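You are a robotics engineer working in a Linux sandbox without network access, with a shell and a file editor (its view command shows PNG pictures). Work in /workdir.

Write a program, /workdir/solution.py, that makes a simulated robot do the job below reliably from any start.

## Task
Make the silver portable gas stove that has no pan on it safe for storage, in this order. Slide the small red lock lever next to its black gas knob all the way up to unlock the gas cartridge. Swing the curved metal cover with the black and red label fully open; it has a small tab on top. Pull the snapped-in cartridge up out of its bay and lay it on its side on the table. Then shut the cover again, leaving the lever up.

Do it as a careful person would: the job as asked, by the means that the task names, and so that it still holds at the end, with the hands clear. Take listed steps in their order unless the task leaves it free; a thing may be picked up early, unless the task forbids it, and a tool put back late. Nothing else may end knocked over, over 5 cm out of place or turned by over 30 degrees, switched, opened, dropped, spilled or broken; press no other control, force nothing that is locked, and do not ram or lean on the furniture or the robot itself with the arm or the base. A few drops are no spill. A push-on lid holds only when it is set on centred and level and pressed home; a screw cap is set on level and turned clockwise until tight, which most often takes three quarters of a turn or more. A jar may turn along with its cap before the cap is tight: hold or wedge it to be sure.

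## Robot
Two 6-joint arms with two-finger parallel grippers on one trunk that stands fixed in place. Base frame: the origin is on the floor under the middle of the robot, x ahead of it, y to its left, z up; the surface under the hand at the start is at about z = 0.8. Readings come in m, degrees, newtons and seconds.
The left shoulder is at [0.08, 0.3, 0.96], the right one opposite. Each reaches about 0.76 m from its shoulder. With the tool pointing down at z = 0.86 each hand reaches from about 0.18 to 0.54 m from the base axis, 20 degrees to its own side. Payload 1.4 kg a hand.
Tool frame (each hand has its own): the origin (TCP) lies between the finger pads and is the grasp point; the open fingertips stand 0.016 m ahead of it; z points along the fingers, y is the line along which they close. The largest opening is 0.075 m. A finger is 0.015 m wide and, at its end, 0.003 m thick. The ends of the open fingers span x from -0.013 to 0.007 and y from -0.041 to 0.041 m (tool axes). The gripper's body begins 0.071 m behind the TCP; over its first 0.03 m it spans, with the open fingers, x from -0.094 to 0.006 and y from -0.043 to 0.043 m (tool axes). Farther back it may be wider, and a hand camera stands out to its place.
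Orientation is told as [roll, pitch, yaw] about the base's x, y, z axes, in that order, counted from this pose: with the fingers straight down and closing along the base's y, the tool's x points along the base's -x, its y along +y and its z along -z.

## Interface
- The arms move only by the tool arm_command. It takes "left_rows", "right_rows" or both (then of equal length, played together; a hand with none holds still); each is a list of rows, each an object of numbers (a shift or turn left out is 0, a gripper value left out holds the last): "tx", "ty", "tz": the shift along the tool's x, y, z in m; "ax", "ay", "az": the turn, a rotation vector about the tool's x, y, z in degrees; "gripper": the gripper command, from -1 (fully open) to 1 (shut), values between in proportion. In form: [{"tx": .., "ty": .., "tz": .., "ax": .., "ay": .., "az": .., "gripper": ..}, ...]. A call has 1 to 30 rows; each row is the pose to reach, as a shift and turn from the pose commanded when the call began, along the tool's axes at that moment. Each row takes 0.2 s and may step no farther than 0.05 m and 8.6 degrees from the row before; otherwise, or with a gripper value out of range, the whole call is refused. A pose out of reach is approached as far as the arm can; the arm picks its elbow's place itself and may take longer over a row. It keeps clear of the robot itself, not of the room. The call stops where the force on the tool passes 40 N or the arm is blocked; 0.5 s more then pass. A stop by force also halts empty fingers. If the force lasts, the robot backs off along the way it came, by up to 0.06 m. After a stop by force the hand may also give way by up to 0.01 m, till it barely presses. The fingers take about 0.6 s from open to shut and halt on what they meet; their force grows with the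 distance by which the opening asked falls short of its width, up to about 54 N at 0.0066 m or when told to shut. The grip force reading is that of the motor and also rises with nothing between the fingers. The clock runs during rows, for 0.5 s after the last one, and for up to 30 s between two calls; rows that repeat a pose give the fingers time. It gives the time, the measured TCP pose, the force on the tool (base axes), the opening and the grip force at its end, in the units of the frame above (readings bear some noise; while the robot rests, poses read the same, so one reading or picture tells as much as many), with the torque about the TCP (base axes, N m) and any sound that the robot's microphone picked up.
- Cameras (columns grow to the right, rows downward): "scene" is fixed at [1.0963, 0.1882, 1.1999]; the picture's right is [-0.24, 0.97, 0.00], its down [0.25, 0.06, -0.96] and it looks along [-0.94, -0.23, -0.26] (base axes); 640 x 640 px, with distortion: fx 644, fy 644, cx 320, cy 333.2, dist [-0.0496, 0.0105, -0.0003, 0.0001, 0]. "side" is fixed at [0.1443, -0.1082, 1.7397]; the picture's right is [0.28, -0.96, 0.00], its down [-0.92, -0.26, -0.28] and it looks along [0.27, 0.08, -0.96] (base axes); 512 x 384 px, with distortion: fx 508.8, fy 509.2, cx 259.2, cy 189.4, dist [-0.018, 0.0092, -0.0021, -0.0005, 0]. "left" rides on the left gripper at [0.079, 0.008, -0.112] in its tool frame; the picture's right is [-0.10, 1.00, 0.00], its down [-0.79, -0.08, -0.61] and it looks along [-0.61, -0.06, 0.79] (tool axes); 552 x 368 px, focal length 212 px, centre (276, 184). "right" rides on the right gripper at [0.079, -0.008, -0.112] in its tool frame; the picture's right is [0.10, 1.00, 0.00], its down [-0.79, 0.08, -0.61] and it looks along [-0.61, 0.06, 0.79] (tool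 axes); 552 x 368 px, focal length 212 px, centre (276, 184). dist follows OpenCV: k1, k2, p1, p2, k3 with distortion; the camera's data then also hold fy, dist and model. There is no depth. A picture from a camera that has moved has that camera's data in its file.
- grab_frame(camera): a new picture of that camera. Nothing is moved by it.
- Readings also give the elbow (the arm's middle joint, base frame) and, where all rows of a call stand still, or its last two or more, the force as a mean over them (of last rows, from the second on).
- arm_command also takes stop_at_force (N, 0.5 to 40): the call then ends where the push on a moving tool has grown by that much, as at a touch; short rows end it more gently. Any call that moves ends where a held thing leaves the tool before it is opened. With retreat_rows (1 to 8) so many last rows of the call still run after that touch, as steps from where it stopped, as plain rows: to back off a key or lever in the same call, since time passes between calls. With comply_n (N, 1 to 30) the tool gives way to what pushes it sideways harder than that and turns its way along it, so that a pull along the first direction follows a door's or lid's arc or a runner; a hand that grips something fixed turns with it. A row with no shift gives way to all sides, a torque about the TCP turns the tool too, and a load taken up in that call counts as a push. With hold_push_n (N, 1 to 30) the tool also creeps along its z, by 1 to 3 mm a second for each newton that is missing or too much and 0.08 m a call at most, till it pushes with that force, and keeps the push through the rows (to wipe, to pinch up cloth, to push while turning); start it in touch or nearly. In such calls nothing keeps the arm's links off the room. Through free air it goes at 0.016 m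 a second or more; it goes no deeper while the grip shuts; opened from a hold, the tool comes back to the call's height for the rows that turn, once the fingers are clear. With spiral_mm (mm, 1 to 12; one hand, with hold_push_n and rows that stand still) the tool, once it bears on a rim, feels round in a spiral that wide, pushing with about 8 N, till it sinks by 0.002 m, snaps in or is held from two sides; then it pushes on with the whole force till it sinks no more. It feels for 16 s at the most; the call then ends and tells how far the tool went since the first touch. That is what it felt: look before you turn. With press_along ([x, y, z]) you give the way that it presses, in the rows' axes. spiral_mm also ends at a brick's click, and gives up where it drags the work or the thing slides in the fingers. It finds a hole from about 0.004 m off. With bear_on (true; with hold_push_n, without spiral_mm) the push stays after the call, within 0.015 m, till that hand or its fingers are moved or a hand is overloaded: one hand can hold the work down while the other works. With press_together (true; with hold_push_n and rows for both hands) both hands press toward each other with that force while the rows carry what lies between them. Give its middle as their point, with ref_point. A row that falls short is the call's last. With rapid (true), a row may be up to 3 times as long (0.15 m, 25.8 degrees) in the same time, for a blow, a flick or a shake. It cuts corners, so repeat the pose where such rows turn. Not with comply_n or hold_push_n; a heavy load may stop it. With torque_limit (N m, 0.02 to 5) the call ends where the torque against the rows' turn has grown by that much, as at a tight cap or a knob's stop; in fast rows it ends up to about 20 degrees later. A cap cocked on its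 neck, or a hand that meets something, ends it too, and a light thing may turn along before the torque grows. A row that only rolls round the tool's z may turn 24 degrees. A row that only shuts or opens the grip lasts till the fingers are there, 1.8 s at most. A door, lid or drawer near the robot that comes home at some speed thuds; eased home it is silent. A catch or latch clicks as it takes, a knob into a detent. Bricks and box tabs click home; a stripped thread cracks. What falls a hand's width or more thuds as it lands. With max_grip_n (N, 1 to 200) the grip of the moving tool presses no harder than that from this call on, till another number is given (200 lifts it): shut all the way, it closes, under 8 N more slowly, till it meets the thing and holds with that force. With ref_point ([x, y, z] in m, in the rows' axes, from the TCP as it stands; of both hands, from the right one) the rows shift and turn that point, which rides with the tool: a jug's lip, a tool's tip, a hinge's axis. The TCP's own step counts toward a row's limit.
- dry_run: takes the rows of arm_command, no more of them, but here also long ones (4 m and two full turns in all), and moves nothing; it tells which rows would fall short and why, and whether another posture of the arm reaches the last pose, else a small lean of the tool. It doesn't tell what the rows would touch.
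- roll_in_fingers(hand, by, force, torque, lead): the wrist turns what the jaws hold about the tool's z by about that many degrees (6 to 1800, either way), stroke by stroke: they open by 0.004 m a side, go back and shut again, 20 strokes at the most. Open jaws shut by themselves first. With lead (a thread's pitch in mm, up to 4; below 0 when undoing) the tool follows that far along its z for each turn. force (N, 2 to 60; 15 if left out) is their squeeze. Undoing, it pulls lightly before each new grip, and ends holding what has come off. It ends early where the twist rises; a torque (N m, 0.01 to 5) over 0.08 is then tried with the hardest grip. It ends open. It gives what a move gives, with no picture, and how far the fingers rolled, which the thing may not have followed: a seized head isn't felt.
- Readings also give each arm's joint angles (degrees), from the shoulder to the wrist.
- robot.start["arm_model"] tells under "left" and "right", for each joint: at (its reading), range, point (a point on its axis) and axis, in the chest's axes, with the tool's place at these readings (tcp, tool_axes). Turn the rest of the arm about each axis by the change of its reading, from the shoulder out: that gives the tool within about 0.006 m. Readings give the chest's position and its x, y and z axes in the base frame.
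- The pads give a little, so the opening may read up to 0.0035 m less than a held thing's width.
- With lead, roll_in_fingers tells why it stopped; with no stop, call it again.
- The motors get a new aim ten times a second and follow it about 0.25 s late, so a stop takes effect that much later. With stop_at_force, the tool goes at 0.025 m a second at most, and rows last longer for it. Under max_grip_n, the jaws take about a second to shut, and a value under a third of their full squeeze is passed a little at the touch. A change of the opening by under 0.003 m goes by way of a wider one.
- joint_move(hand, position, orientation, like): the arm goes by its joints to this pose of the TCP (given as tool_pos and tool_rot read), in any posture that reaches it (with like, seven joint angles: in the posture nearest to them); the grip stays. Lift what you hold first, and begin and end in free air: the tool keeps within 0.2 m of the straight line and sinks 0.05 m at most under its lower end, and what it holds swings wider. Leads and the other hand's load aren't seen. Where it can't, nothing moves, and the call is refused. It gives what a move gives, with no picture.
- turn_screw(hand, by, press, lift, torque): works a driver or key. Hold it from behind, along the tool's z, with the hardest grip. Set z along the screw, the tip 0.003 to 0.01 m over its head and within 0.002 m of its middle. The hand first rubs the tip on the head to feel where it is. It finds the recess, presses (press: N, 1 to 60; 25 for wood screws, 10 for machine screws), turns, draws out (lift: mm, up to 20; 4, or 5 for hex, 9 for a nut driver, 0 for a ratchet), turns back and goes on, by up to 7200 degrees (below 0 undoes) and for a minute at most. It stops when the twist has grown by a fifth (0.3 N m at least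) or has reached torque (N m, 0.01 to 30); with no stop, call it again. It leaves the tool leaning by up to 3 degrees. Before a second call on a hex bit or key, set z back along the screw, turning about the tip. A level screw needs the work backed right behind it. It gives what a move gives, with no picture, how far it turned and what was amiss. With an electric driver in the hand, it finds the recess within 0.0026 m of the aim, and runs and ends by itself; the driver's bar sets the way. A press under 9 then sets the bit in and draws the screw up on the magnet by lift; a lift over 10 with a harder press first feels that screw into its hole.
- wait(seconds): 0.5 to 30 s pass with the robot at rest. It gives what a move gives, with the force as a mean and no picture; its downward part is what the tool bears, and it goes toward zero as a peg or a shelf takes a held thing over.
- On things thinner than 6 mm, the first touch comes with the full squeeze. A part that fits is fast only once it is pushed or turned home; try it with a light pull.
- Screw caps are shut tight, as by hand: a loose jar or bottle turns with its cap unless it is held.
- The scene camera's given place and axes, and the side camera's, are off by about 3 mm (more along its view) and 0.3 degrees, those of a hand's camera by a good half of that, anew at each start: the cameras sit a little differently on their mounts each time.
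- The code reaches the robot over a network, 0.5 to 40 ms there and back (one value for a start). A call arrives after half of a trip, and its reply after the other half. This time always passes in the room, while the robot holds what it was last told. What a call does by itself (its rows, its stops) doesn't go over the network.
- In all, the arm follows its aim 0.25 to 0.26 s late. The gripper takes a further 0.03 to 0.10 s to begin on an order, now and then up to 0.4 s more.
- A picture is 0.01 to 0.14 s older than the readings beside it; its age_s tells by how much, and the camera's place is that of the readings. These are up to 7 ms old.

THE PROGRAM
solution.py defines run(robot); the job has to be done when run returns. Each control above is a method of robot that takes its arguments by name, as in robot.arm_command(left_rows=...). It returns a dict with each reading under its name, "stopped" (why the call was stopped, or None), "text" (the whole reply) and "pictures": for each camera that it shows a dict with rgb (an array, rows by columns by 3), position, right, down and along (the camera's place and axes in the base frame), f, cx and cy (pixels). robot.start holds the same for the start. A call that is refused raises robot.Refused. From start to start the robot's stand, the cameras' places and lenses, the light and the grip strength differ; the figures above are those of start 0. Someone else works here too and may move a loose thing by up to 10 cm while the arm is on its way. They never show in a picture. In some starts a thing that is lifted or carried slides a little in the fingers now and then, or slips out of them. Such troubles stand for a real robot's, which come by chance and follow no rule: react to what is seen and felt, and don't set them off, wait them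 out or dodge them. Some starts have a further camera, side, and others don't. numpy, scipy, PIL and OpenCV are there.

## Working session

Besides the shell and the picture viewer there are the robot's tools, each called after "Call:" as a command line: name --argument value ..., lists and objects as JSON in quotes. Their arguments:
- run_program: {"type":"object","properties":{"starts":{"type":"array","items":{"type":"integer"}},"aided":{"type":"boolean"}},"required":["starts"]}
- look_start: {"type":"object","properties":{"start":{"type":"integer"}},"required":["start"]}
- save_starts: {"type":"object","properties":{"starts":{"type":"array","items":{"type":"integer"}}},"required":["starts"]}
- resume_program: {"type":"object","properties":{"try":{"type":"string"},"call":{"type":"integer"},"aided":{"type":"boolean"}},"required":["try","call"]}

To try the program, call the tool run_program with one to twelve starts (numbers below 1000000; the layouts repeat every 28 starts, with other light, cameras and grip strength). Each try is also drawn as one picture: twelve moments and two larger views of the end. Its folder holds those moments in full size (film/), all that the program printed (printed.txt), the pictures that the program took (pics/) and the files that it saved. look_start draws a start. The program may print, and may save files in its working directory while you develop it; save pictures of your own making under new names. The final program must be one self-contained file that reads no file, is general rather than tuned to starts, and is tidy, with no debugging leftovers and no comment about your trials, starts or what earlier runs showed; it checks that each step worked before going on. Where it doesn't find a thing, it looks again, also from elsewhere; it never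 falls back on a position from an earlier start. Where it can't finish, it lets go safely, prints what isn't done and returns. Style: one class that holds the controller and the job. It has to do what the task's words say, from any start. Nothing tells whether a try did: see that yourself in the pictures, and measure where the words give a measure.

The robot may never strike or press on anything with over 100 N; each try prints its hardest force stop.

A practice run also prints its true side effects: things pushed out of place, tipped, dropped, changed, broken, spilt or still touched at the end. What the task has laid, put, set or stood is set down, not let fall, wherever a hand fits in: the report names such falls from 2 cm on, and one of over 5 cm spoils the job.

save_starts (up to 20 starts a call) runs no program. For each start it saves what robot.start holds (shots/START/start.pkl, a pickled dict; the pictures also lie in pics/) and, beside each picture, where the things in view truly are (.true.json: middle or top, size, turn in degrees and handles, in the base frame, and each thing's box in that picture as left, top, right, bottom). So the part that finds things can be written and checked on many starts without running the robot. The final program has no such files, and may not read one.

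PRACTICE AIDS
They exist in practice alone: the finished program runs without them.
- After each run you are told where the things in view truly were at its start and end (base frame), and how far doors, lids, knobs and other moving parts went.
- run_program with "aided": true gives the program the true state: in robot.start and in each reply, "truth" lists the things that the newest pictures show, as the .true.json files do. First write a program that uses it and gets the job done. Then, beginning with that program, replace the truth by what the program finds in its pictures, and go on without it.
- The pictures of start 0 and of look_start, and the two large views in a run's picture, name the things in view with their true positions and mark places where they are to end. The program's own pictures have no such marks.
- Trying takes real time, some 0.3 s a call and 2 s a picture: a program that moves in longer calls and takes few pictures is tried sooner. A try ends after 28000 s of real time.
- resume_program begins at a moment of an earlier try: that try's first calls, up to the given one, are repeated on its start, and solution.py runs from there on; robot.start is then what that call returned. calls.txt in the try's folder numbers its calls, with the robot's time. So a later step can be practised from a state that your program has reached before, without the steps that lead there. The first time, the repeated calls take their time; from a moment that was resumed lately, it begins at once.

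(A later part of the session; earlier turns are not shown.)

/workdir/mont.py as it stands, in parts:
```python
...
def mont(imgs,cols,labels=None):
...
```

View /workdir/view/sc1.png

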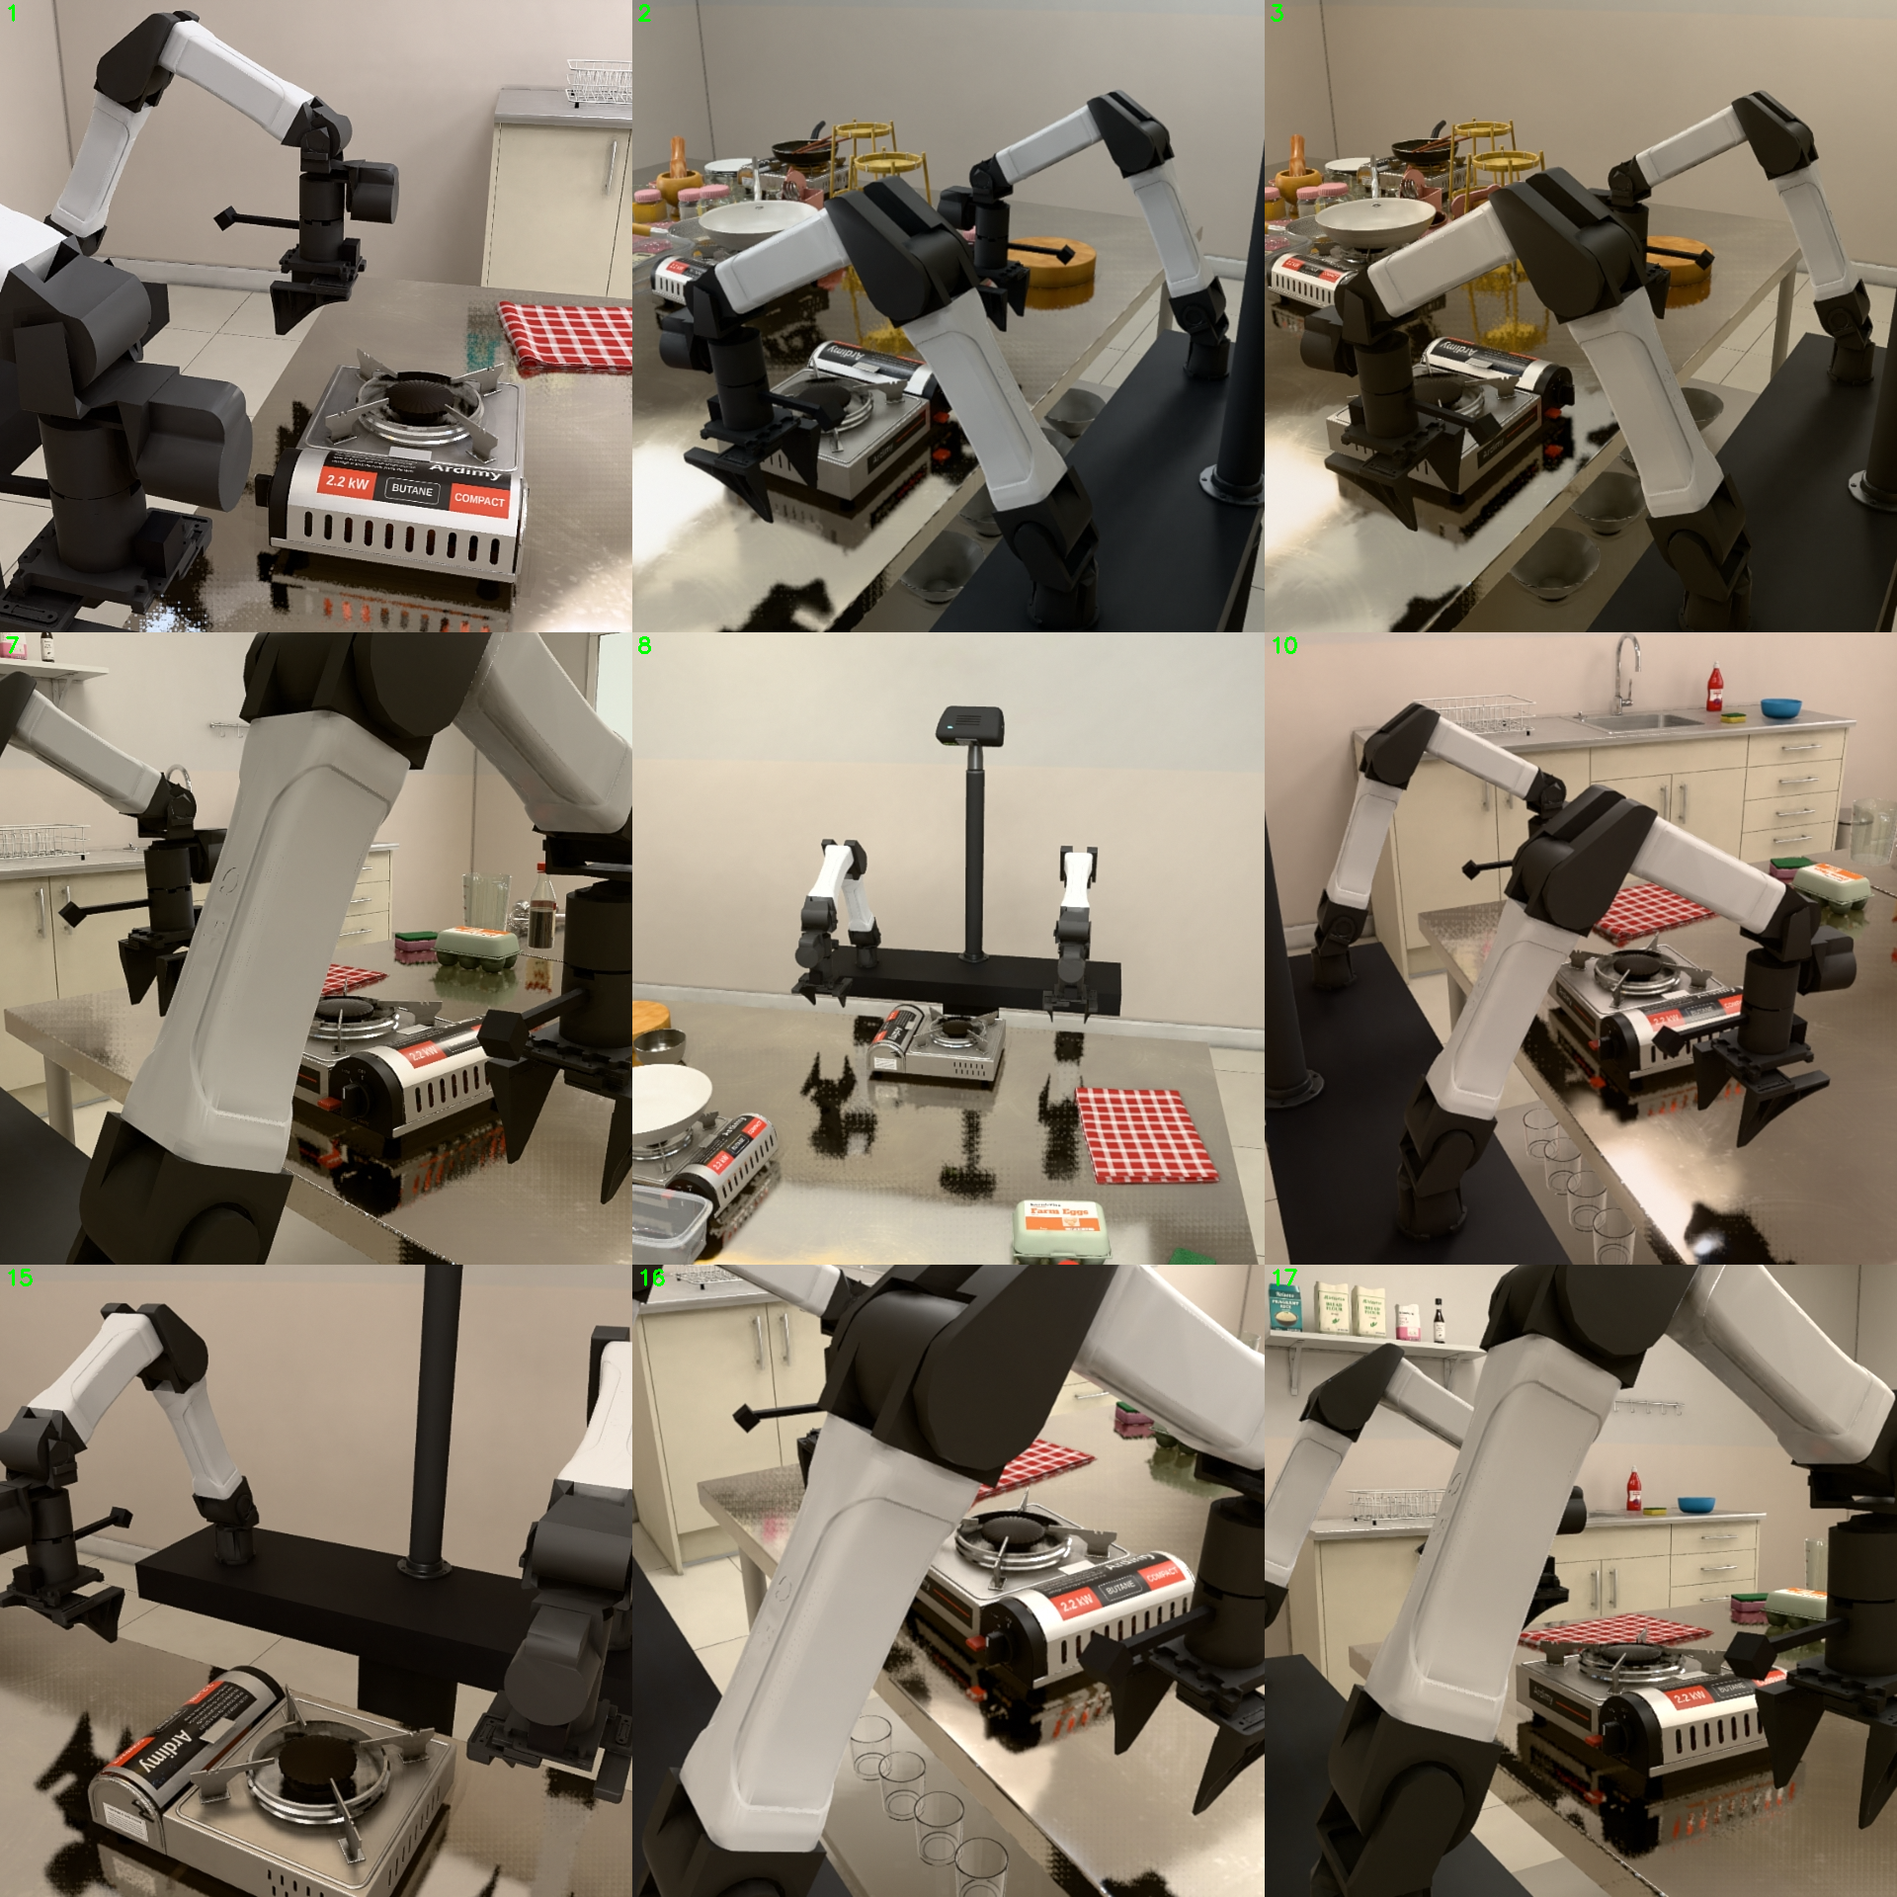

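View /workdir/view/sd1.png

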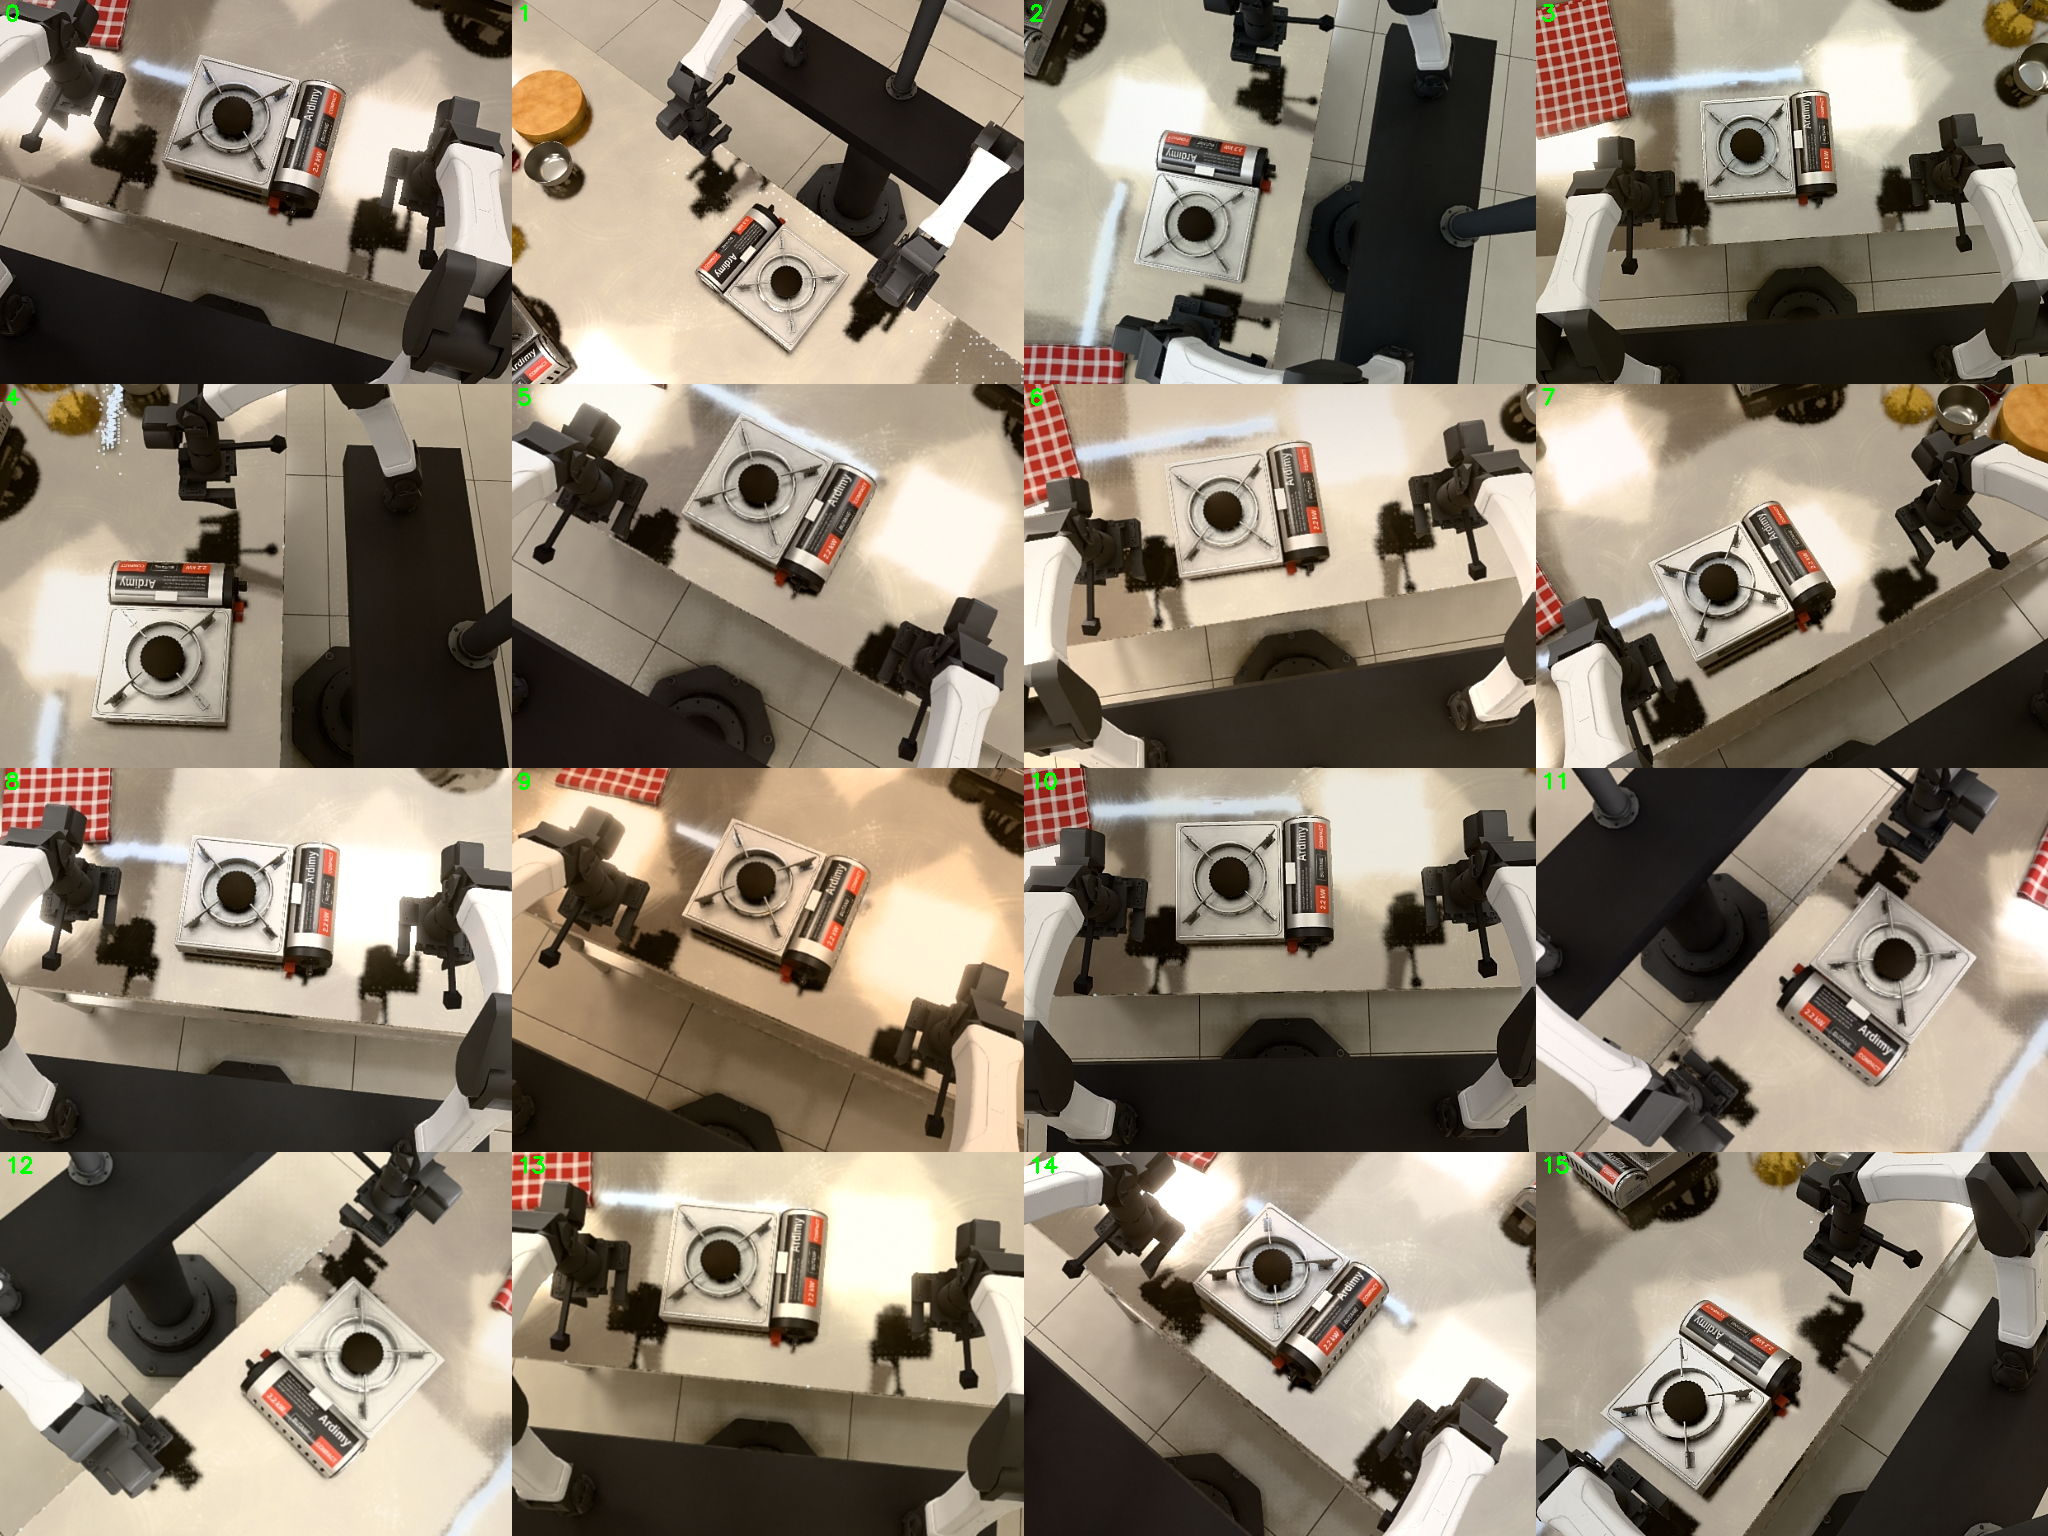

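```bash
cd /workdir; cat > geo.py <<'E'
import numpy as np,cv2,pickle,json,glob
def proj(c,P):
    P=np.atleast_2d(np.asarray(P,float))-np.asarray(c['position'])
    x=P@np.asarray(c['right']);y=P@np.asarray(c['down']);z=P@np.asarray(c['along'])
    x=x/z;y=y/z
    if c.get('dist') is not None:
        k1,k2,p1,p2,k3=c['dist'];r=x*x+y*y;g=1+k1*r+k2*r*r+k3*r**3
        x,y=x*g+2*p1*x*y+p2*(r+2*x*x),y*g+p1*(r+2*y*y)+2*p2*x*y
    return np.stack([c['cx']+c['f']*x,c['cy']+c.get('fy',c['f'])*y],1)
def load(s): return pickle.load(open(f'/workdir/shots/{s}/start.pkl','rb'))
def truth(s):
    th={}
    for f in glob.glob(f'/workdir/shots/{s}/pics/*.true.json'):
        for t in json.load(open(f))['things']: th[t['name']]=t
    return th
def crop(img,uv,r,k):
    M=np.array([[k,0,k*(r-uv[0])],[0,k,k*(r-uv[1])]],float)
    return cv2.warpAffine(img,M,(int(2*r*k),int(2*r*k)),flags=cv2.INTER_CUBIC)
E
python3 -c "
from geo import *; from mont import mont
im=[];lb=[]
for s,n in [(16,'lock lever'),(7,'lock lever'),(38,'lock lever'),(19,'lock lever'),(28,'lock lever'),(35,'lock lever'),(15,'cartridge lid'),(0,'cartridge lid'),(25,'cartridge lid'),(9,'cartridge lid'),(28,'cartridge lid'),(32,'cartridge lid')]:
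    c=load(s)['pictures']['scene'];t=truth(s)['spare gas stove '+n]
    uv=proj(c,t['handles'][0])[0]
    i=crop(c['rgb'],uv,70,3); i=(255*(i/255.)**0.7).astype(np.uint8); im.append(i);lb.append(s)
cv2.imwrite('view/z.png',mont(im,4,lb)[:,:,::-1])
"
```

```text
(no output)
```

View /workdir/view/z.png

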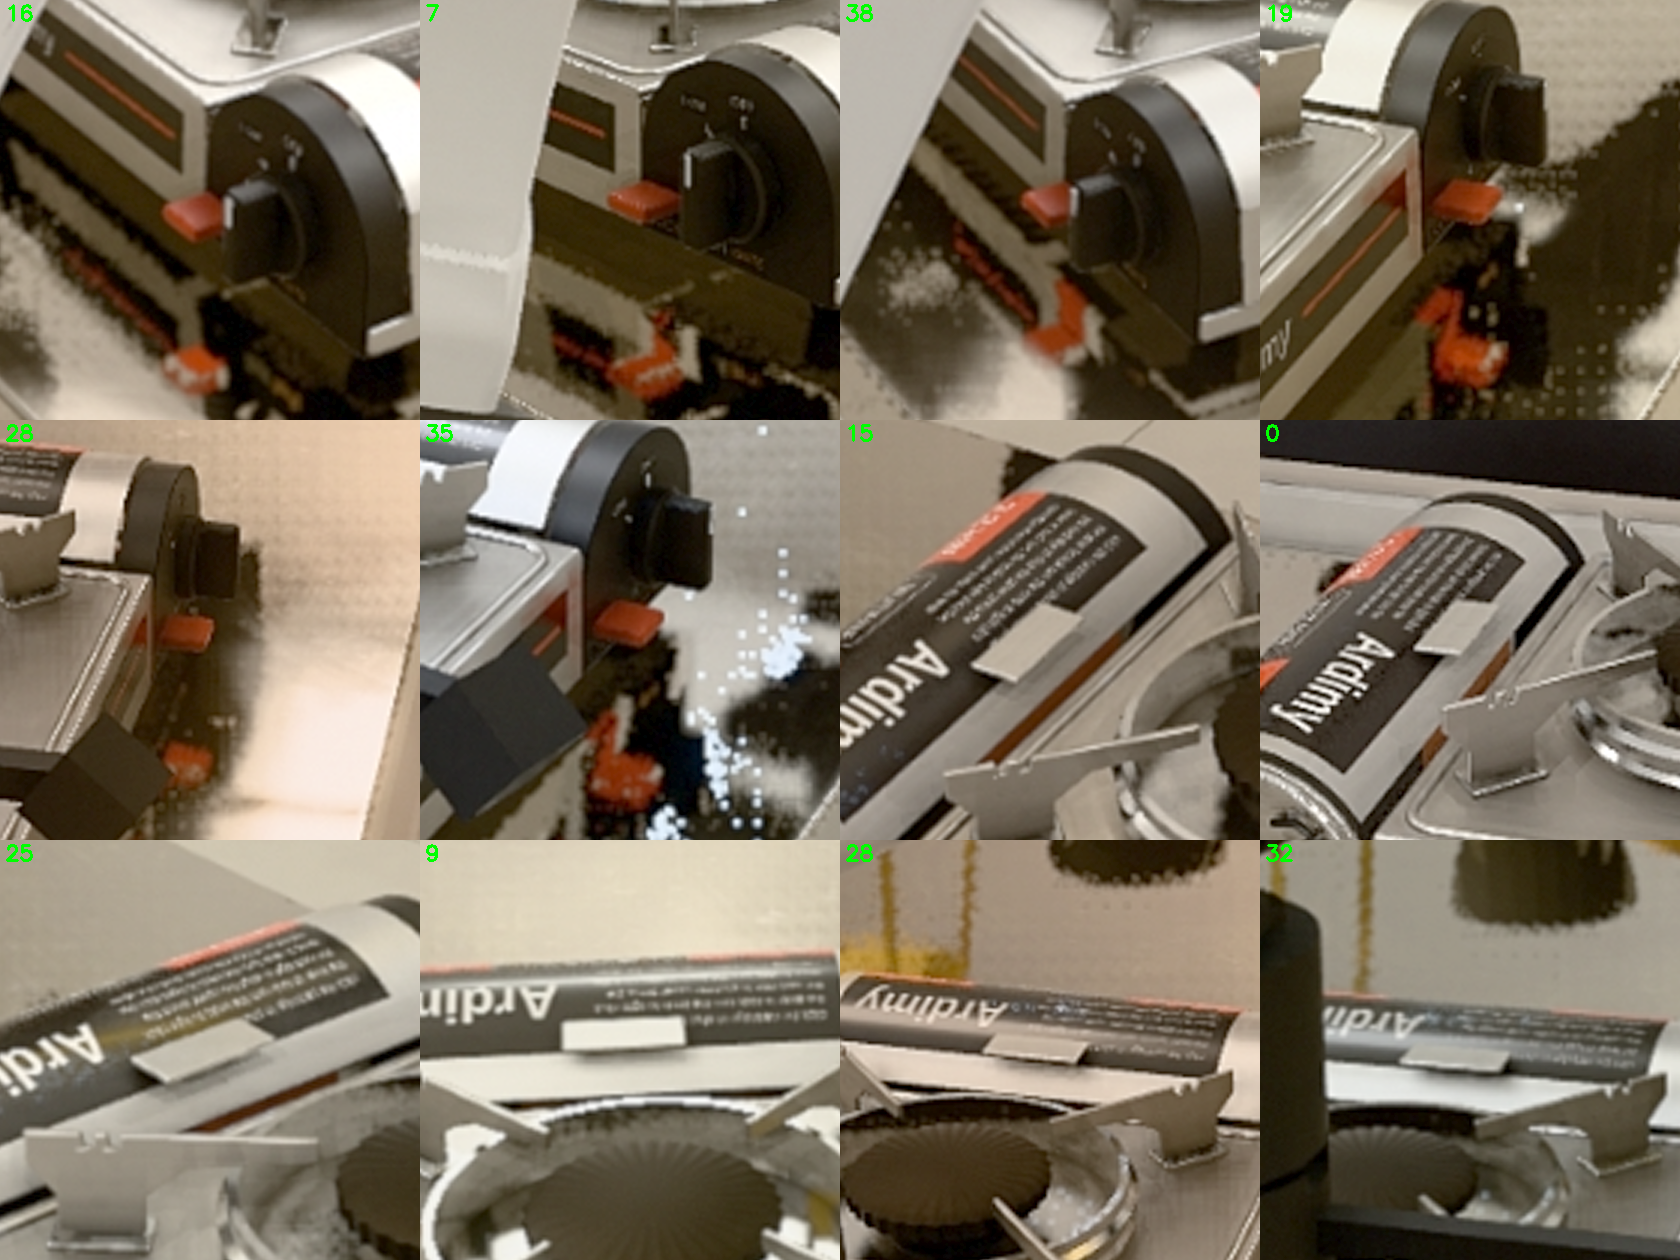

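```bash
cd /workdir; cat > kin.py <<'E'
import numpy as np
from scipy.spatial.transform import Rotation as Rot
from scipy.optimize import least_squares
from geo import load
D=np.diag([-1.,1,-1])
def rpy2R(r): return Rot.from_euler('xyz',r,degrees=True).as_matrix()@D
def R2rpy(R): return Rot.from_matrix(R@D).as_euler('xyz',degrees=True)
J=[0,1,3,4,5,6]
class Arm:
    def __init__(s,st,h):
        m=st['arm_model'][h];c=np.array(st['chest position'])
        s.at=np.array(m['at'])[J];s.rng=np.array(m['range'])[J]
        s.pt=np.array(m['point'])[J]+c;s.ax=np.array(m['axis'])[J];s.ax/=np.linalg.norm(s.ax,axis=1)[:,None]
        s.tcp=np.array(m['tcp'])+c;s.R=Rot.from_matrix(np.array(m['tool_axes']).T).as_matrix()
    def fk(s,q):
        R=np.eye(3);t=np.zeros(3)
        Rs=Rot.from_rotvec(s.ax*np.radians(np.asarray(q)-s.at)[:,None]).as_matrix()
        for Ri,p in zip(Rs,s.pt):
            t=t+R@(p-Ri@p);R=R@Ri
        return R@s.tcp+t,R@s.R
    def ik(s,p,R,q0=None):
        def f(q):
            a,b=s.fk(q);return np.r_[a-p,0.2*Rot.from_matrix(b@R.T).as_rotvec()]
        r=least_squares(f,s.at if q0 is None else q0,bounds=(s.rng[:,0],s.rng[:,1]),x_scale=100)
        return r.x,np.linalg.norm(r.fun)
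if __name__=='__main__':
    st=load(0);A=Arm(st,'right');L=Arm(st,'left')
    np.set_printoptions(precision=3,suppress=True,linewidth=200)
    print(A.R,rpy2R(st['right_tool_rot']))
    for sx,sy in [(0.5,0.002),(0.5,0.052),(0.55,0.052),(0.6,0.052)]:
        print('stove',sx,sy)
        for nm,off in [('lever',(-0.124,-0.069,0.832)),('cart',(0.01,-0.101,0.852)),('cart up',(0.01,-0.101,0.96)),('cart near',(-0.03,-0.101,0.852))]:
            p=np.array([sx+off[0],sy+off[1],off[2]])
            for t in range(0,70,2):
                q,e=A.ik(p,rpy2R([0,-t,0]))
                if e<5e-4: print('  ',nm,'min tilt',t,q);break
        for nm,off in [('tab',(0.005,-0.062,0.885)),('tab top',(0.005,-0.15,0.933)),('tab open',(0.005,-0.228,0.898))]:
            p=np.array([sx+off[0],sy+off[1],off[2]])
            for arm,an in ((A,'R'),(L,'L')):
              for yaw in (90,-90):
                best=None
                for t in range(0,50,4):
                    for sd in (0,15,-15,30,-30):
                        R=Rot.from_euler('y',-t,degrees=True).as_matrix()@Rot.from_euler('x',sd,degrees=True).as_matrix()@rpy2R([0,0,yaw])
                        q,e=arm.ik(p,R)
                        if e<5e-4: best=(t,sd,q);break
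                    if best:break
                print('  ',nm,an,'yaw',yaw,best)
E
time python3 kin.py
```

```text
[[-1.    -0.009  0.001]
 [-0.009  1.    -0.007]
 [-0.001 -0.007 -1.   ]] [[-1.    -0.009  0.002]
 [-0.009  1.    -0.007]
 [-0.002 -0.007 -1.   ]]
stove 0.5 0.002
   lever min tilt 0 [32.906 40.721 83.388 55.891 90.004 32.904]
   cart min tilt 4 [22.618 71.98  19.598 84.729 91.541 22.567]
   cart up min tilt 16 [24.231 54.784 27.728 82.833 96.498 23.394]
   cart near min tilt 0 [23.874 58.149 47.186 74.665 90.004 23.873]
   tab R yaw 90 (0, 15, array([ 28.271,  58.883,  37.117,  76.769,  76.825, -60.895]))
   tab R yaw -90 (0, 0, array([ 23.769,  54.235,  47.007,  78.76 ,  90.004, 113.768]))
   tab L yaw 90 (32, -30, array([ 32.12 ,  37.591,  95.969,   4.726,  79.662, 117.283]))
   tab L yaw -90 (4, -30, array([ 36.015,  66.551,  24.728,  67.063,  68.35 , -50.866]))
   tab top R yaw 90 (0, 15, array([ 18.78 ,  47.516,  47.005,  80.551,  75.817, -70.609]))
   tab top R yaw -90 (0, 0, array([ 13.639,  45.133,  52.452,  82.417,  90.004, 103.638]))
   tab top L yaw 90 (48, -30, array([ 42.683,  40.526,  87.31 ,  -2.331,  93.944, 117.049]))
   tab top L yaw -90 (28, -30, array([ 47.678,  60.331,  32.995,  46.584,  87.934, -49.21 ]))
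   tab open R yaw 90 (0, 0, array([ 14.834,  45.468,  59.83 ,  74.703,  90.002, -75.167]))
   tab open R yaw -90 (0, 0, array([ 3.854, 41.383, 66.859, 71.76 , 90.004, 93.852]))
   tab open L yaw 90 None
   tab open L yaw -90 (44, -30, array([ 55.574,  78.326,  13.758,  37.435, 102.311, -52.628]))
stove 0.5 0.052
   lever min tilt 0 [38.167 47.428 71.554 61.019 90.004 38.166]
   cart min tilt 10 [28.383 70.612 21.95  78.62  94.738 28.016]
   cart up min tilt 22 [ 30.355  54.931  28.184  77.664 100.915  28.502]
   cart near min tilt 0 [28.931 72.194 19.752 88.    90.002 28.934]
   tab R yaw 90 (0, 30, array([ 28.818,  54.922,  46.422,  63.107,  64.019, -57.577]))
   tab R yaw -90 (0, 15, array([ 24.675,  52.536,  54.111,  66.973,  76.401, 115.434]))
   tab L yaw 90 (0, -15, array([ 26.769,  55.425,  48.776,  68.91 ,  76.638, 117.579]))
   tab L yaw -90 (0, -30, array([ 30.78 ,  58.88 ,  39.031,  65.616,  64.558, -55.475]))
   tab top R yaw 90 (0, 15, array([ 24.342,  55.58 ,  32.21 ,  85.909,  76.362, -64.906]))
   tab top R yaw -90 (0, 0, array([ 19.546,  50.656,  42.595,  86.751,  90.004, 109.544]))
   tab top L yaw 90 (40, -30, array([ 37.054,  35.27 ,  91.785,   4.603,  86.354, 117.553]))
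   tab top L yaw -90 (16, -30, array([ 41.488,  61.369,  26.433,  60.692,  77.501, -49.284]))
   tab open R yaw 90 (0, 0, array([ 20.667,  50.452,  50.971,  78.577,  90.002, -69.334]))
   tab open R yaw -90 (0, 0, array([ 10.189,  43.071,  63.979,  72.951,  90.004, 100.187]))
   tab open L yaw 90 None
   tab open L yaw -90 (32, -30, array([ 50.368,  64.339,  35.101,  37.846,  91.978, -49.189]))
stove 0.55 0.052
   lever min tilt 0 [34.611 59.234 49.682 71.085 90.004 34.61 ]
   cart min tilt 22 [ 27.675  68.458  27.213  64.641 100.022  25.931]
   cart up min tilt 32 [ 29.191  57.295  26.353  67.738 104.98   25.351]
   cart near min tilt 12 [28.177 73.468 16.178 79.742 95.637 27.653]
   tab R yaw 90 (8, 30, array([ 27.42 ,  63.021,  31.947,  63.567,  67.15 , -60.341]))
   tab R yaw -90 (0, 30, array([ 18.822,  63.952,  38.914,  66.588,  61.757, 111.479]))
   tab L yaw 90 (0, -30, array([ 20.876,  67.136,  32.742,  68.489,  62.148, 113.77 ]))
   tab L yaw -90 (12, -30, array([ 29.925,  59.712,  39.24 ,  55.457,  69.908, -58.691]))
   tab top R yaw 90 (4, 30, array([ 17.973,  62.981,  19.73 ,  83.52 ,  62.81 , -69.757]))
   tab top R yaw -90 (0, 30, array([  9.261,  58.103,  38.988,  77.606,  60.434, 100.659]))
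   tab top L yaw 90 (32, -30, array([ 32.746,  47.467,  66.954,  23.781,  80.079, 117.755]))
   tab top L yaw -90 (28, -30, array([ 40.25 ,  61.565,  30.525,  48.264,  83.17 , -54.927]))
   tab open R yaw 90 (0, 30, array([  9.048,  58.707,  35.784,  80.324,  60.412, -79.585]))
   tab open R yaw -90 (0, 15, array([ 4.44 , 57.865, 41.145, 79.805, 75.05 , 94.593]))
   tab open L yaw 90 (44, -30, array([ 40.84 ,  57.373,  62.563,   8.595,  90.855, 117.997]))
   tab open L yaw -90 (44, -30, array([ 48.628,  67.888,  34.82 ,  26.153,  96.948, -57.054]))
stove 0.6 0.052
   lever min tilt 6 [32.604 69.547 28.859 76.534 93.232 32.46 ]
   cart min tilt 32 [ 26.688  76.468  13.751  60.508 103.766  23.073]
   cart up min tilt 42 [ 28.027  59.757  25.976  55.788 108.326  21.584]
   cart near min tilt 24 [ 27.476  69.53   25.474  63.441 100.818  25.411]
   tab R yaw 90 (20, 30, array([ 26.632,  64.128,  32.961,  51.918,  71.688, -63.662]))
   tab R yaw -90 (12, 30, array([ 17.989,  70.448,  27.582,  60.945,  65.17 , 109.438]))
   tab L yaw 90 (16, -30, array([ 20.263,  65.944,  37.447,  51.101,  67.27 , 111.16 ]))
   tab L yaw -90 (24, -30, array([ 29.036,  61.406,  39.81 ,  43.934,  74.561, -62.61 ]))
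   tab top R yaw 90 (16, 30, array([ 17.438,  61.098,  25.973,  68.534,  66.078, -71.633]))
   tab top R yaw -90 (12, 30, array([ 8.83 , 63.634, 29.602, 70.036, 62.199, 99.769]))
   tab top L yaw 90 (28, -30, array([ 29.574,  69.467,  23.663,  48.726,  76.456, 116.634]))
   tab top L yaw -90 (40, -30, array([ 38.854,  64.114,  31.855,  35.622,  87.698, -61.25 ]))
   tab open R yaw 90 (12, 15, array([ 13.613,  68.853,  15.813,  80.17 ,  78.213, -76.4  ]))
   tab open R yaw -90 (8, 30, array([ 0.295, 70.853, 22.495, 78.489, 60.045, 90.332]))
   tab open L yaw 90 (44, -30, array([ 37.626,  72.106,  33.706,  22.734,  88.355, 116.064]))
   tab open L yaw -90 None
real	0m15.009s
user	0m15.076s
sys	0m0.056s
```

```bash
cd /workdir; mkdir -p dev; cat > dev/base.py <<'E'
import numpy as np, pickle, os
from scipy.spatial.transform import Rotation as Rot
np.set_printoptions(precision=4,suppress=True,linewidth=200)
D=np.diag([-1.,1,-1])
def rpy2R(r): return Rot.from_euler('xyz',r,degrees=True).as_matrix()@D
def R2rpy(R): return Rot.from_matrix(R@D).as_euler('xyz',degrees=True)
def rot(a,d): return Rot.from_euler(a,d,degrees=True).as_matrix()
class C:
    def __init__(s,robot):
        s.r=robot;s.last=robot.start;s.log=[]
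        s.cmd={h:s.pose(h) for h in('left','right')}
        s.th={}
        s.note(robot.start)
    def note(s,o):
        for t in o.get('truth') or []:
            if isinstance(t,dict): s.th[t['name'].replace('spare gas stove ','')]=t
    def pose(s,h): return np.array(s.last[h+'_tool_pos']),rpy2R(s.last[h+'_tool_rot'])
    def path(s,h,way,g=None,step=0.025,ang=6,hold=0,**kw):
        p0,R0=s.cmd[h];rows=[];pa,Ra=p0,R0;poses=[]
        for p,R in way:
            p=np.array(p,float);w=Rot.from_matrix(Ra.T@R).as_rotvec()
            n=max(1,int(np.ceil(max(np.linalg.norm(p-pa)/step,np.degrees(np.linalg.norm(w))/ang))))
            for k in range(1,n+1): poses.append((pa+(p-pa)*k/n,Ra@Rot.from_rotvec(w*k/n).as_matrix()))
            pa,Ra=p,R
        poses+=[poses[-1]]*hold
        while poses:
            ch,poses=poses[:30],poses[30:];p0,R0=s.cmd[h];rows=[]
            for p,R in ch:
                t=R0.T@(p-p0);a=Rot.from_matrix(R0.T@R).as_rotvec(degrees=True)
                r=dict(zip(('tx','ty','tz','ax','ay','az'),map(float,[*t,*a])))
                if g is not None:r['gripper']=g
                rows.append(r)
            o=s.r.arm_command(**{h+'_rows':rows},**kw);s.last=o;s.cmd[h]=ch[-1];s.note(o)
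            p,R=s.pose(h)
            print(f"t={o['time']:.1f}",h,'cmd',ch[-1][0],'err',(p-ch[-1][0])*1000,'rerr',Rot.from_matrix(R@ch[-1][1].T).as_rotvec(degrees=True).round(1),'F',o[h+'_ft_force'],'w',o[h+'_grip_width'],o[h+'_finger_force'],'q',o[h+'_joint angles'],o['stopped'],list(o.get('pictures',{})))
            if o['stopped']: print(o['text']);break
        return o
    def go(s,h,p,R,**kw): return s.path(h,[(p,R)],**kw)
    def snap(s,cam,tag=''):
        o=s.r.grab_frame(camera=cam);s.note(o)
        c=dict(o['pictures'][cam]);c['tag']=tag;c['cam']=cam;c['read']={k:v for k,v in s.last.items() if k not in('pictures','text')};c['truth']=dict(s.th)
        s.log.append(c);return c
    def save(s): pickle.dump(s.log,open('log.pkl','wb'))
E
cat > dev/e1.py <<'E'
def run(robot):
    c=C(robot);print(robot.start['truth'] if 'truth' in robot.start else None);print(os.getcwd())
    S=np.array(c.th['spare gas stove']['centre']);S[2]=0
    h='right'
    o=c.go(h,[0.38,-0.3,1.0],rpy2R([0,-15,0]));print(o['text'],list(o))
    for off,r in [((-0.16,-0.1,1.0),(0,-10,0)),((-0.08,-0.1,1.0),(0,-10,0)),((-0.02,-0.1,0.97),(0,-20,0)),((0.0,-0.1,0.93),(0,-30,0)),((-0.05,-0.1,0.96),(0,-30,0)),((-0.17,-0.07,0.95),(0,-35,0)),((-0.16,-0.07,0.87),(0,-35,0)),((-0.17,-0.07,0.84),(0,-35,0)),((-0.2,-0.07,0.98),(0,-20,0)),((-0.05,-0.12,0.98),(20,-10,45)),((0,-0.09,0.94),(0,-25,90))]:
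        c.go(h,S+off,rpy2R(r),hold=1);c.snap(h)
    c.snap('scene');o=robot.grab_frame(camera='side');print(o['text'],list(o))
    c.save()
E
cat dev/base.py dev/e1.py > solution.py
```

```text
(no output)
```

Call:
run_program --starts '[0]' --aided true

```text
start 0: the program ran to its end; ended at 21 s after 25 calls; force stops 0; side effects: none; picture: runs/003_start0/film.png
truly, at the start (base frame, m): spare gas stove lock lever middle [0.376, -0.067, 0.832], slid to 0.026 (shut 0.0, open 0.026); spare gas stove cartridge lid middle [0.506, -0.11, 0.873], turned to -0.0 degrees (shut 0.0, open 105.0); spare gas stove middle [0.5, 0.002, 0.849], turned -90.0 degrees; spare gas stove gas knob middle [0.377, -0.104, 0.847], turned to -0.0 degrees (shut 0.0, open -150.0); gas cartridge middle [0.51, -0.099, 0.852], turned -90.0 degrees; tea towel middle [0.75, 0.468, 0.803], its own corners [[0.934, 0.385, 0.801], [0.932, 0.389, 0.803], [0.926, 0.387, 0.804], [0.921, 0.386, 0.806]], 27% lying open; steel bowl middle [0.64, -0.645, 0.83], turned 90.0 degrees
truly, at the end (base frame, m): spare gas stove lock lever middle [0.376, -0.067, 0.832], slid to 0.026 (shut 0.0, open 0.026); spare gas stove cartridge lid middle [0.506, -0.11, 0.873], turned to -0.0 degrees (shut 0.0, open 105.0); spare gas stove middle [0.5, 0.002, 0.849], turned -90.0 degrees; gas cartridge middle [0.51, -0.099, 0.852], turned -90.0 degrees; spare gas stove gas knob middle [0.377, -0.104, 0.847], turned to -0.0 degrees (shut 0.0, open -150.0); tea towel middle [0.75, 0.468, 0.803], its own corners [[0.934, 0.385, 0.801], [0.932, 0.389, 0.803], [0.926, 0.387, 0.804], [0.921, 0.386, 0.806]], 27% lying open
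truly, parts that move: spare gas stove lock lever slides from 0 (shut) to 26 (open) mm: 26 at the start, 26 to 26 on the way, 26 at the end; spare gas stove cartridge lid turns from 0 (shut) to 105 (open) degrees: -0 at the start, -0 to -0 on the way, -0 at the end; spare gas stove gas knob turns from 0 (shut) to -150 (open) degrees: -0 at the start, -0 to -0 on the way, -0 at the end

right joints allow a turn about the tool's z of: [120.0, -120.0]
chest position: [-0.0, 0.0001, 0.9599]
chest axes: [[1.0, 0.0, 0.0], [0.0, 1.0, 0.0], [0.0, 0.0, 1.0]] ['stopped', 'text', 'time', 'left_tool_pos', 'left_tool_rot', 'left_ft_force', 'left_wrist_torque', 'left_grip_width', 'left_finger_force', 'left_joint angles', 'left_elbow', 'right_tool_pos', 'right_tool_rot', 'right_ft_force', 'right_wrist_torque', 'right_grip_width', 'right_finger_force', 'right_joint angles', 'right_elbow', "right joints allow a turn about the tool's z of", 'chest position', 'chest axes', 'truth', 'pictures']
t=4.1 right cmd [ 0.34  -0.098  1.   ] err [-1.6 -0.5  0.9] rerr [ 0.4 -0.2  0.4] F [-3.7, -2.2, -1.7] w 0.0748 0.1 q [34.4, 16.0, 0.0, 80.5, 74.7, 95.3, 33.7] None []
t=5.6 right cmd [ 0.42  -0.098  1.   ] err [-1.9 -0.4  2.2] rerr [-0.  -0.5 -0. ] F [-8.8, -4.4, -5.8] w 0.0748 0.1 q [28.5, 33.9, 0.0, 54.3, 82.5, 95.0, 28.2] None []
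t=7.0 right cmd [ 0.48  -0.098  0.97 ] err [-1.6  1.9  4. ] rerr [ 0.8 -0.2 -0. ] F [0.3, -0.1, 2.1] w 0.0748 0.0 q [26.6, 36.8, 0.0, 56.9, 67.8, 98.3, 25.5] None []
t=8.1 right cmd [ 0.5   -0.098  0.93 ] err [ 0.6  0.8 -4.4] rerr [ 0.3  0.7 -0.3] F [5.1, 2.6, 1.3] w 0.0748 0.0 q [27.0, 32.5, 0.0, 76.8, 44.2, 102.7, 24.3] None []
t=9.4 right cmd [ 0.45  -0.098  0.96 ] err [ 3.   1.5 -2.8] rerr [0.3 0.3 0.1] F [3.8, 1.3, -0.4] w 0.0748 0.0 q [30.1, 21.9, 0.0, 85.3, 46.4, 104.0, 26.7] None []
t=11.2 right cmd [ 0.33  -0.068  0.95 ] err [-0.3  1.9 -1. ] rerr [-0.2  0.4  0.3] F [2.3, 2.9, 0.7] w 0.0748 0.1 q [47.9, 3.5, 0.0, 110.6, 41.0, 114.8, 42.0] None []
t=12.7 right cmd [ 0.34  -0.068  0.87 ] err [-0.3  2.   4.6] rerr [ 0.3 -0.5 -0.2] F [-0.7, 0.2, 2.4] w 0.0748 0.1 q [46.8, 9.8, 0.0, 122.0, 22.0, 114.9, 41.1] None []
t=13.9 right cmd [ 0.33  -0.068  0.84 ] err [1.3 1.6 3.5] rerr [ 0.2 -0.1  0.1] F [1.6, 0.5, 1.2] w 0.0748 0.1 q [47.7, 12.5, 0.0, 126.7, 15.3, 115.0, 41.9] None []
t=15.8 right cmd [ 0.3   -0.068  0.98 ] err [ 0.2 -0.1 -0.3] rerr [-0.4 -0.2  0.3] F [2.3, 3.1, 2.7] w 0.0748 0.1 q [46.1, 7.0, 0.0, 96.6, 62.2, 104.6, 44.0] None []
t=18.4 right cmd [ 0.45  -0.118  0.98 ] err [-15.2   4.3   2.2] rerr [-1.3 -2.  -4.5] F [-8.4, -1.6, -3.7] w 0.0748 0.0 q [20.6, 42.6, 0.0, 46.2, 87.6, 69.9, -21.2] None []
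t=20.7 right cmd [ 0.5   -0.088  0.94 ] err [-11.3  -1.7  -5.7] rerr [-1.6 -0.9 -4.8] F [5.7, 1.6, 0.6] w 0.0748 0.0 q [23.6, 41.5, 0.0, 57.9, 68.2, 70.0, -59.7] None []
taken ['stopped', 'text', 'taken', 'truth', 'pictures']
```

```bash
cd /workdir; ls -R runs/003_start0 | head -60; head -c 4500 runs/003_start0/printed.txt | tail -c 2500; cat runs/003_start0/calls.txt | head; find . -name log.pkl
```

```text
runs/003_start0:
calls.txt
film
film.png
log.pkl
pics
printed.txt
solution.py

runs/003_start0/film:
00_0s.png
01_0s.png
02_6s.png
03_6s.png
04_11s.png
05_11s.png
06_18s.png
07_18s.png
08_21s.png
09_21s.png
10_21s.png
11_21s.png

runs/003_start0/pics:
000_left.json
000_left.png
000_right.json
000_right.png
000_scene.json
000_scene.png
000_side.json
000_side.png
003_right.json
003_right.png
006_right.json
006_right.png
008_right.json
008_right.png
010_right.json
010_right.png
012_right.json
012_right.png
015_right.json
015_right.png
017_right.json
017_right.png
019_right.json
019_right.png
021_right.json
021_right.png
024_right.json
024_right.png
026_right.json
026_right.png
027_scene.json
027_scene.png
028_side.json
028_side.png
-0.02, -0.06, -0.01]
right_grip_width: 0.0748
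right_finger_force: 0.0
right_joint angles: [0.2, 6.9, 0.0, 93.0, 65.9, 89.9, -0.1]
right_elbow: [0.1144, -0.3009, 1.2225]
right joints allow a turn about the tool's z of: [120.0, -120.0]
chest position: [-0.0, 0.0001, 0.9599]
chest axes: [[1.0, 0.0, 0.0], [0.0, 1.0, 0.0], [0.0, 0.0, 1.0]] ['stopped', 'text', 'time', 'left_tool_pos', 'left_tool_rot', 'left_ft_force', 'left_wrist_torque', 'left_grip_width', 'left_finger_force', 'left_joint angles', 'left_elbow', 'right_tool_pos', 'right_tool_rot', 'right_ft_force', 'right_wrist_torque', 'right_grip_width', 'right_finger_force', 'right_joint angles', 'right_elbow', "right joints allow a turn about the tool's z of", 'chest position', 'chest axes', 'truth', 'pictures']
t=4.1 right cmd [ 0.34  -0.098  1.   ] err [-1.6 -0.5  0.9] rerr [ 0.4 -0.2  0.4] F [-3.7, -2.2, -1.7] w 0.0748 0.1 q [34.4, 16.0, 0.0, 80.5, 74.7, 95.3, 33.7] None []
t=5.6 right cmd [ 0.42  -0.098  1.   ] err [-1.9 -0.4  2.2] rerr [-0.  -0.5 -0. ] F [-8.8, -4.4, -5.8] w 0.0748 0.1 q [28.5, 33.9, 0.0, 54.3, 82.5, 95.0, 28.2] None []
t=7.0 right cmd [ 0.48  -0.098  0.97 ] err [-1.6  1.9  4. ] rerr [ 0.8 -0.2 -0. ] F [0.3, -0.1, 2.1] w 0.0748 0.0 q [26.6, 36.8, 0.0, 56.9, 67.8, 98.3, 25.5] None []
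t=8.1 right cmd [ 0.5   -0.098  0.93 ] err [ 0.6  0.8 -4.4] rerr [ 0.3  0.7 -0.3] F [5.1, 2.6, 1.3] w 0.0748 0.0 q [27.0, 32.5, 0.0, 76.8, 44.2, 102.7, 24.3] None []
t=9.4 right cmd [ 0.45  -0.098  0.96 ] err [ 3.   1.5 -2.8] rerr [0.3 0.3 0.1] F [3.8, 1.3, -0.4] w 0.0748 0.0 q [30.1, 21.9, 0.0, 85.3, 46.4, 104.0, 26.7] None []
t=11.2 right cmd [ 0.33  -0.068  0.95 ] err [-0.3  1.9 -1. ] rerr [-0.2  0.4  0.3] F [2.3, 2.9, 0.7] w 0.0748 0.1 q [47.9, 3.5, 0.0, 110.6, 41.0, 114.8, 42.0] None []
t=12.7 right cmd [ 0.34  -0.068  0.87 ] err [-0.3  2.   4.6] rerr [ 0.3 -0.5 -0.2] F [-0.7, 0.2, 2.4] w 0.0748 0.1 q [46.8, 9.8, 0.0, 122.0, 22.0, 114.9, 41.1] None []
t=13.9 right cmd [ 0.33  -0.068  0.84 ] err [1.3 1.6 3.5] rerr [ 0.2 -0.1  0.1] F [1.6, 0.5, 1.2] w 0.0748 0.1 q [47.7, 12.5, 0.0, 126.7, 15.3, 115.0, 41.9] None []
t=15.8 right cmd [ 0.3   -0.068  0.98 ] err [ 0.2 -0.1 -0.3] rerr [-0.4 -0.2  0.3] F [2.3, 3.1, 2.7] w 0.0748 0.1 q [46.1, 7.0, 0.0, 96.6, 62.2, 104.6, 44.0] None []
t=18.4 right cmd [ 0.45  -0.118  0.98 ] err [-15.2   4.3   2.2] rerr [-1.3 -2.  -4.5] F [-8.4, -1.6, -3.7] w 0.0748 0.0 q [20.6, 42.6, 0.0, 46.2, 87.6, 69.9, -21.2] None []
t=20.7 right cmd [ 0.5   -0.088  0.94 ] err [-11.3  -1.7  1 1.6 s arm_command
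2 4.1 s arm_command
3 4.1 s grab_frame
4 5.6 s arm_command
5 5.6 s grab_frame
6 7.0 s arm_command
7 7.0 s grab_frame
8 8.1 s arm_command
9 8.1 s grab_frame
10 9.4 s arm_command
./runs/003_start0/log.pkl
```

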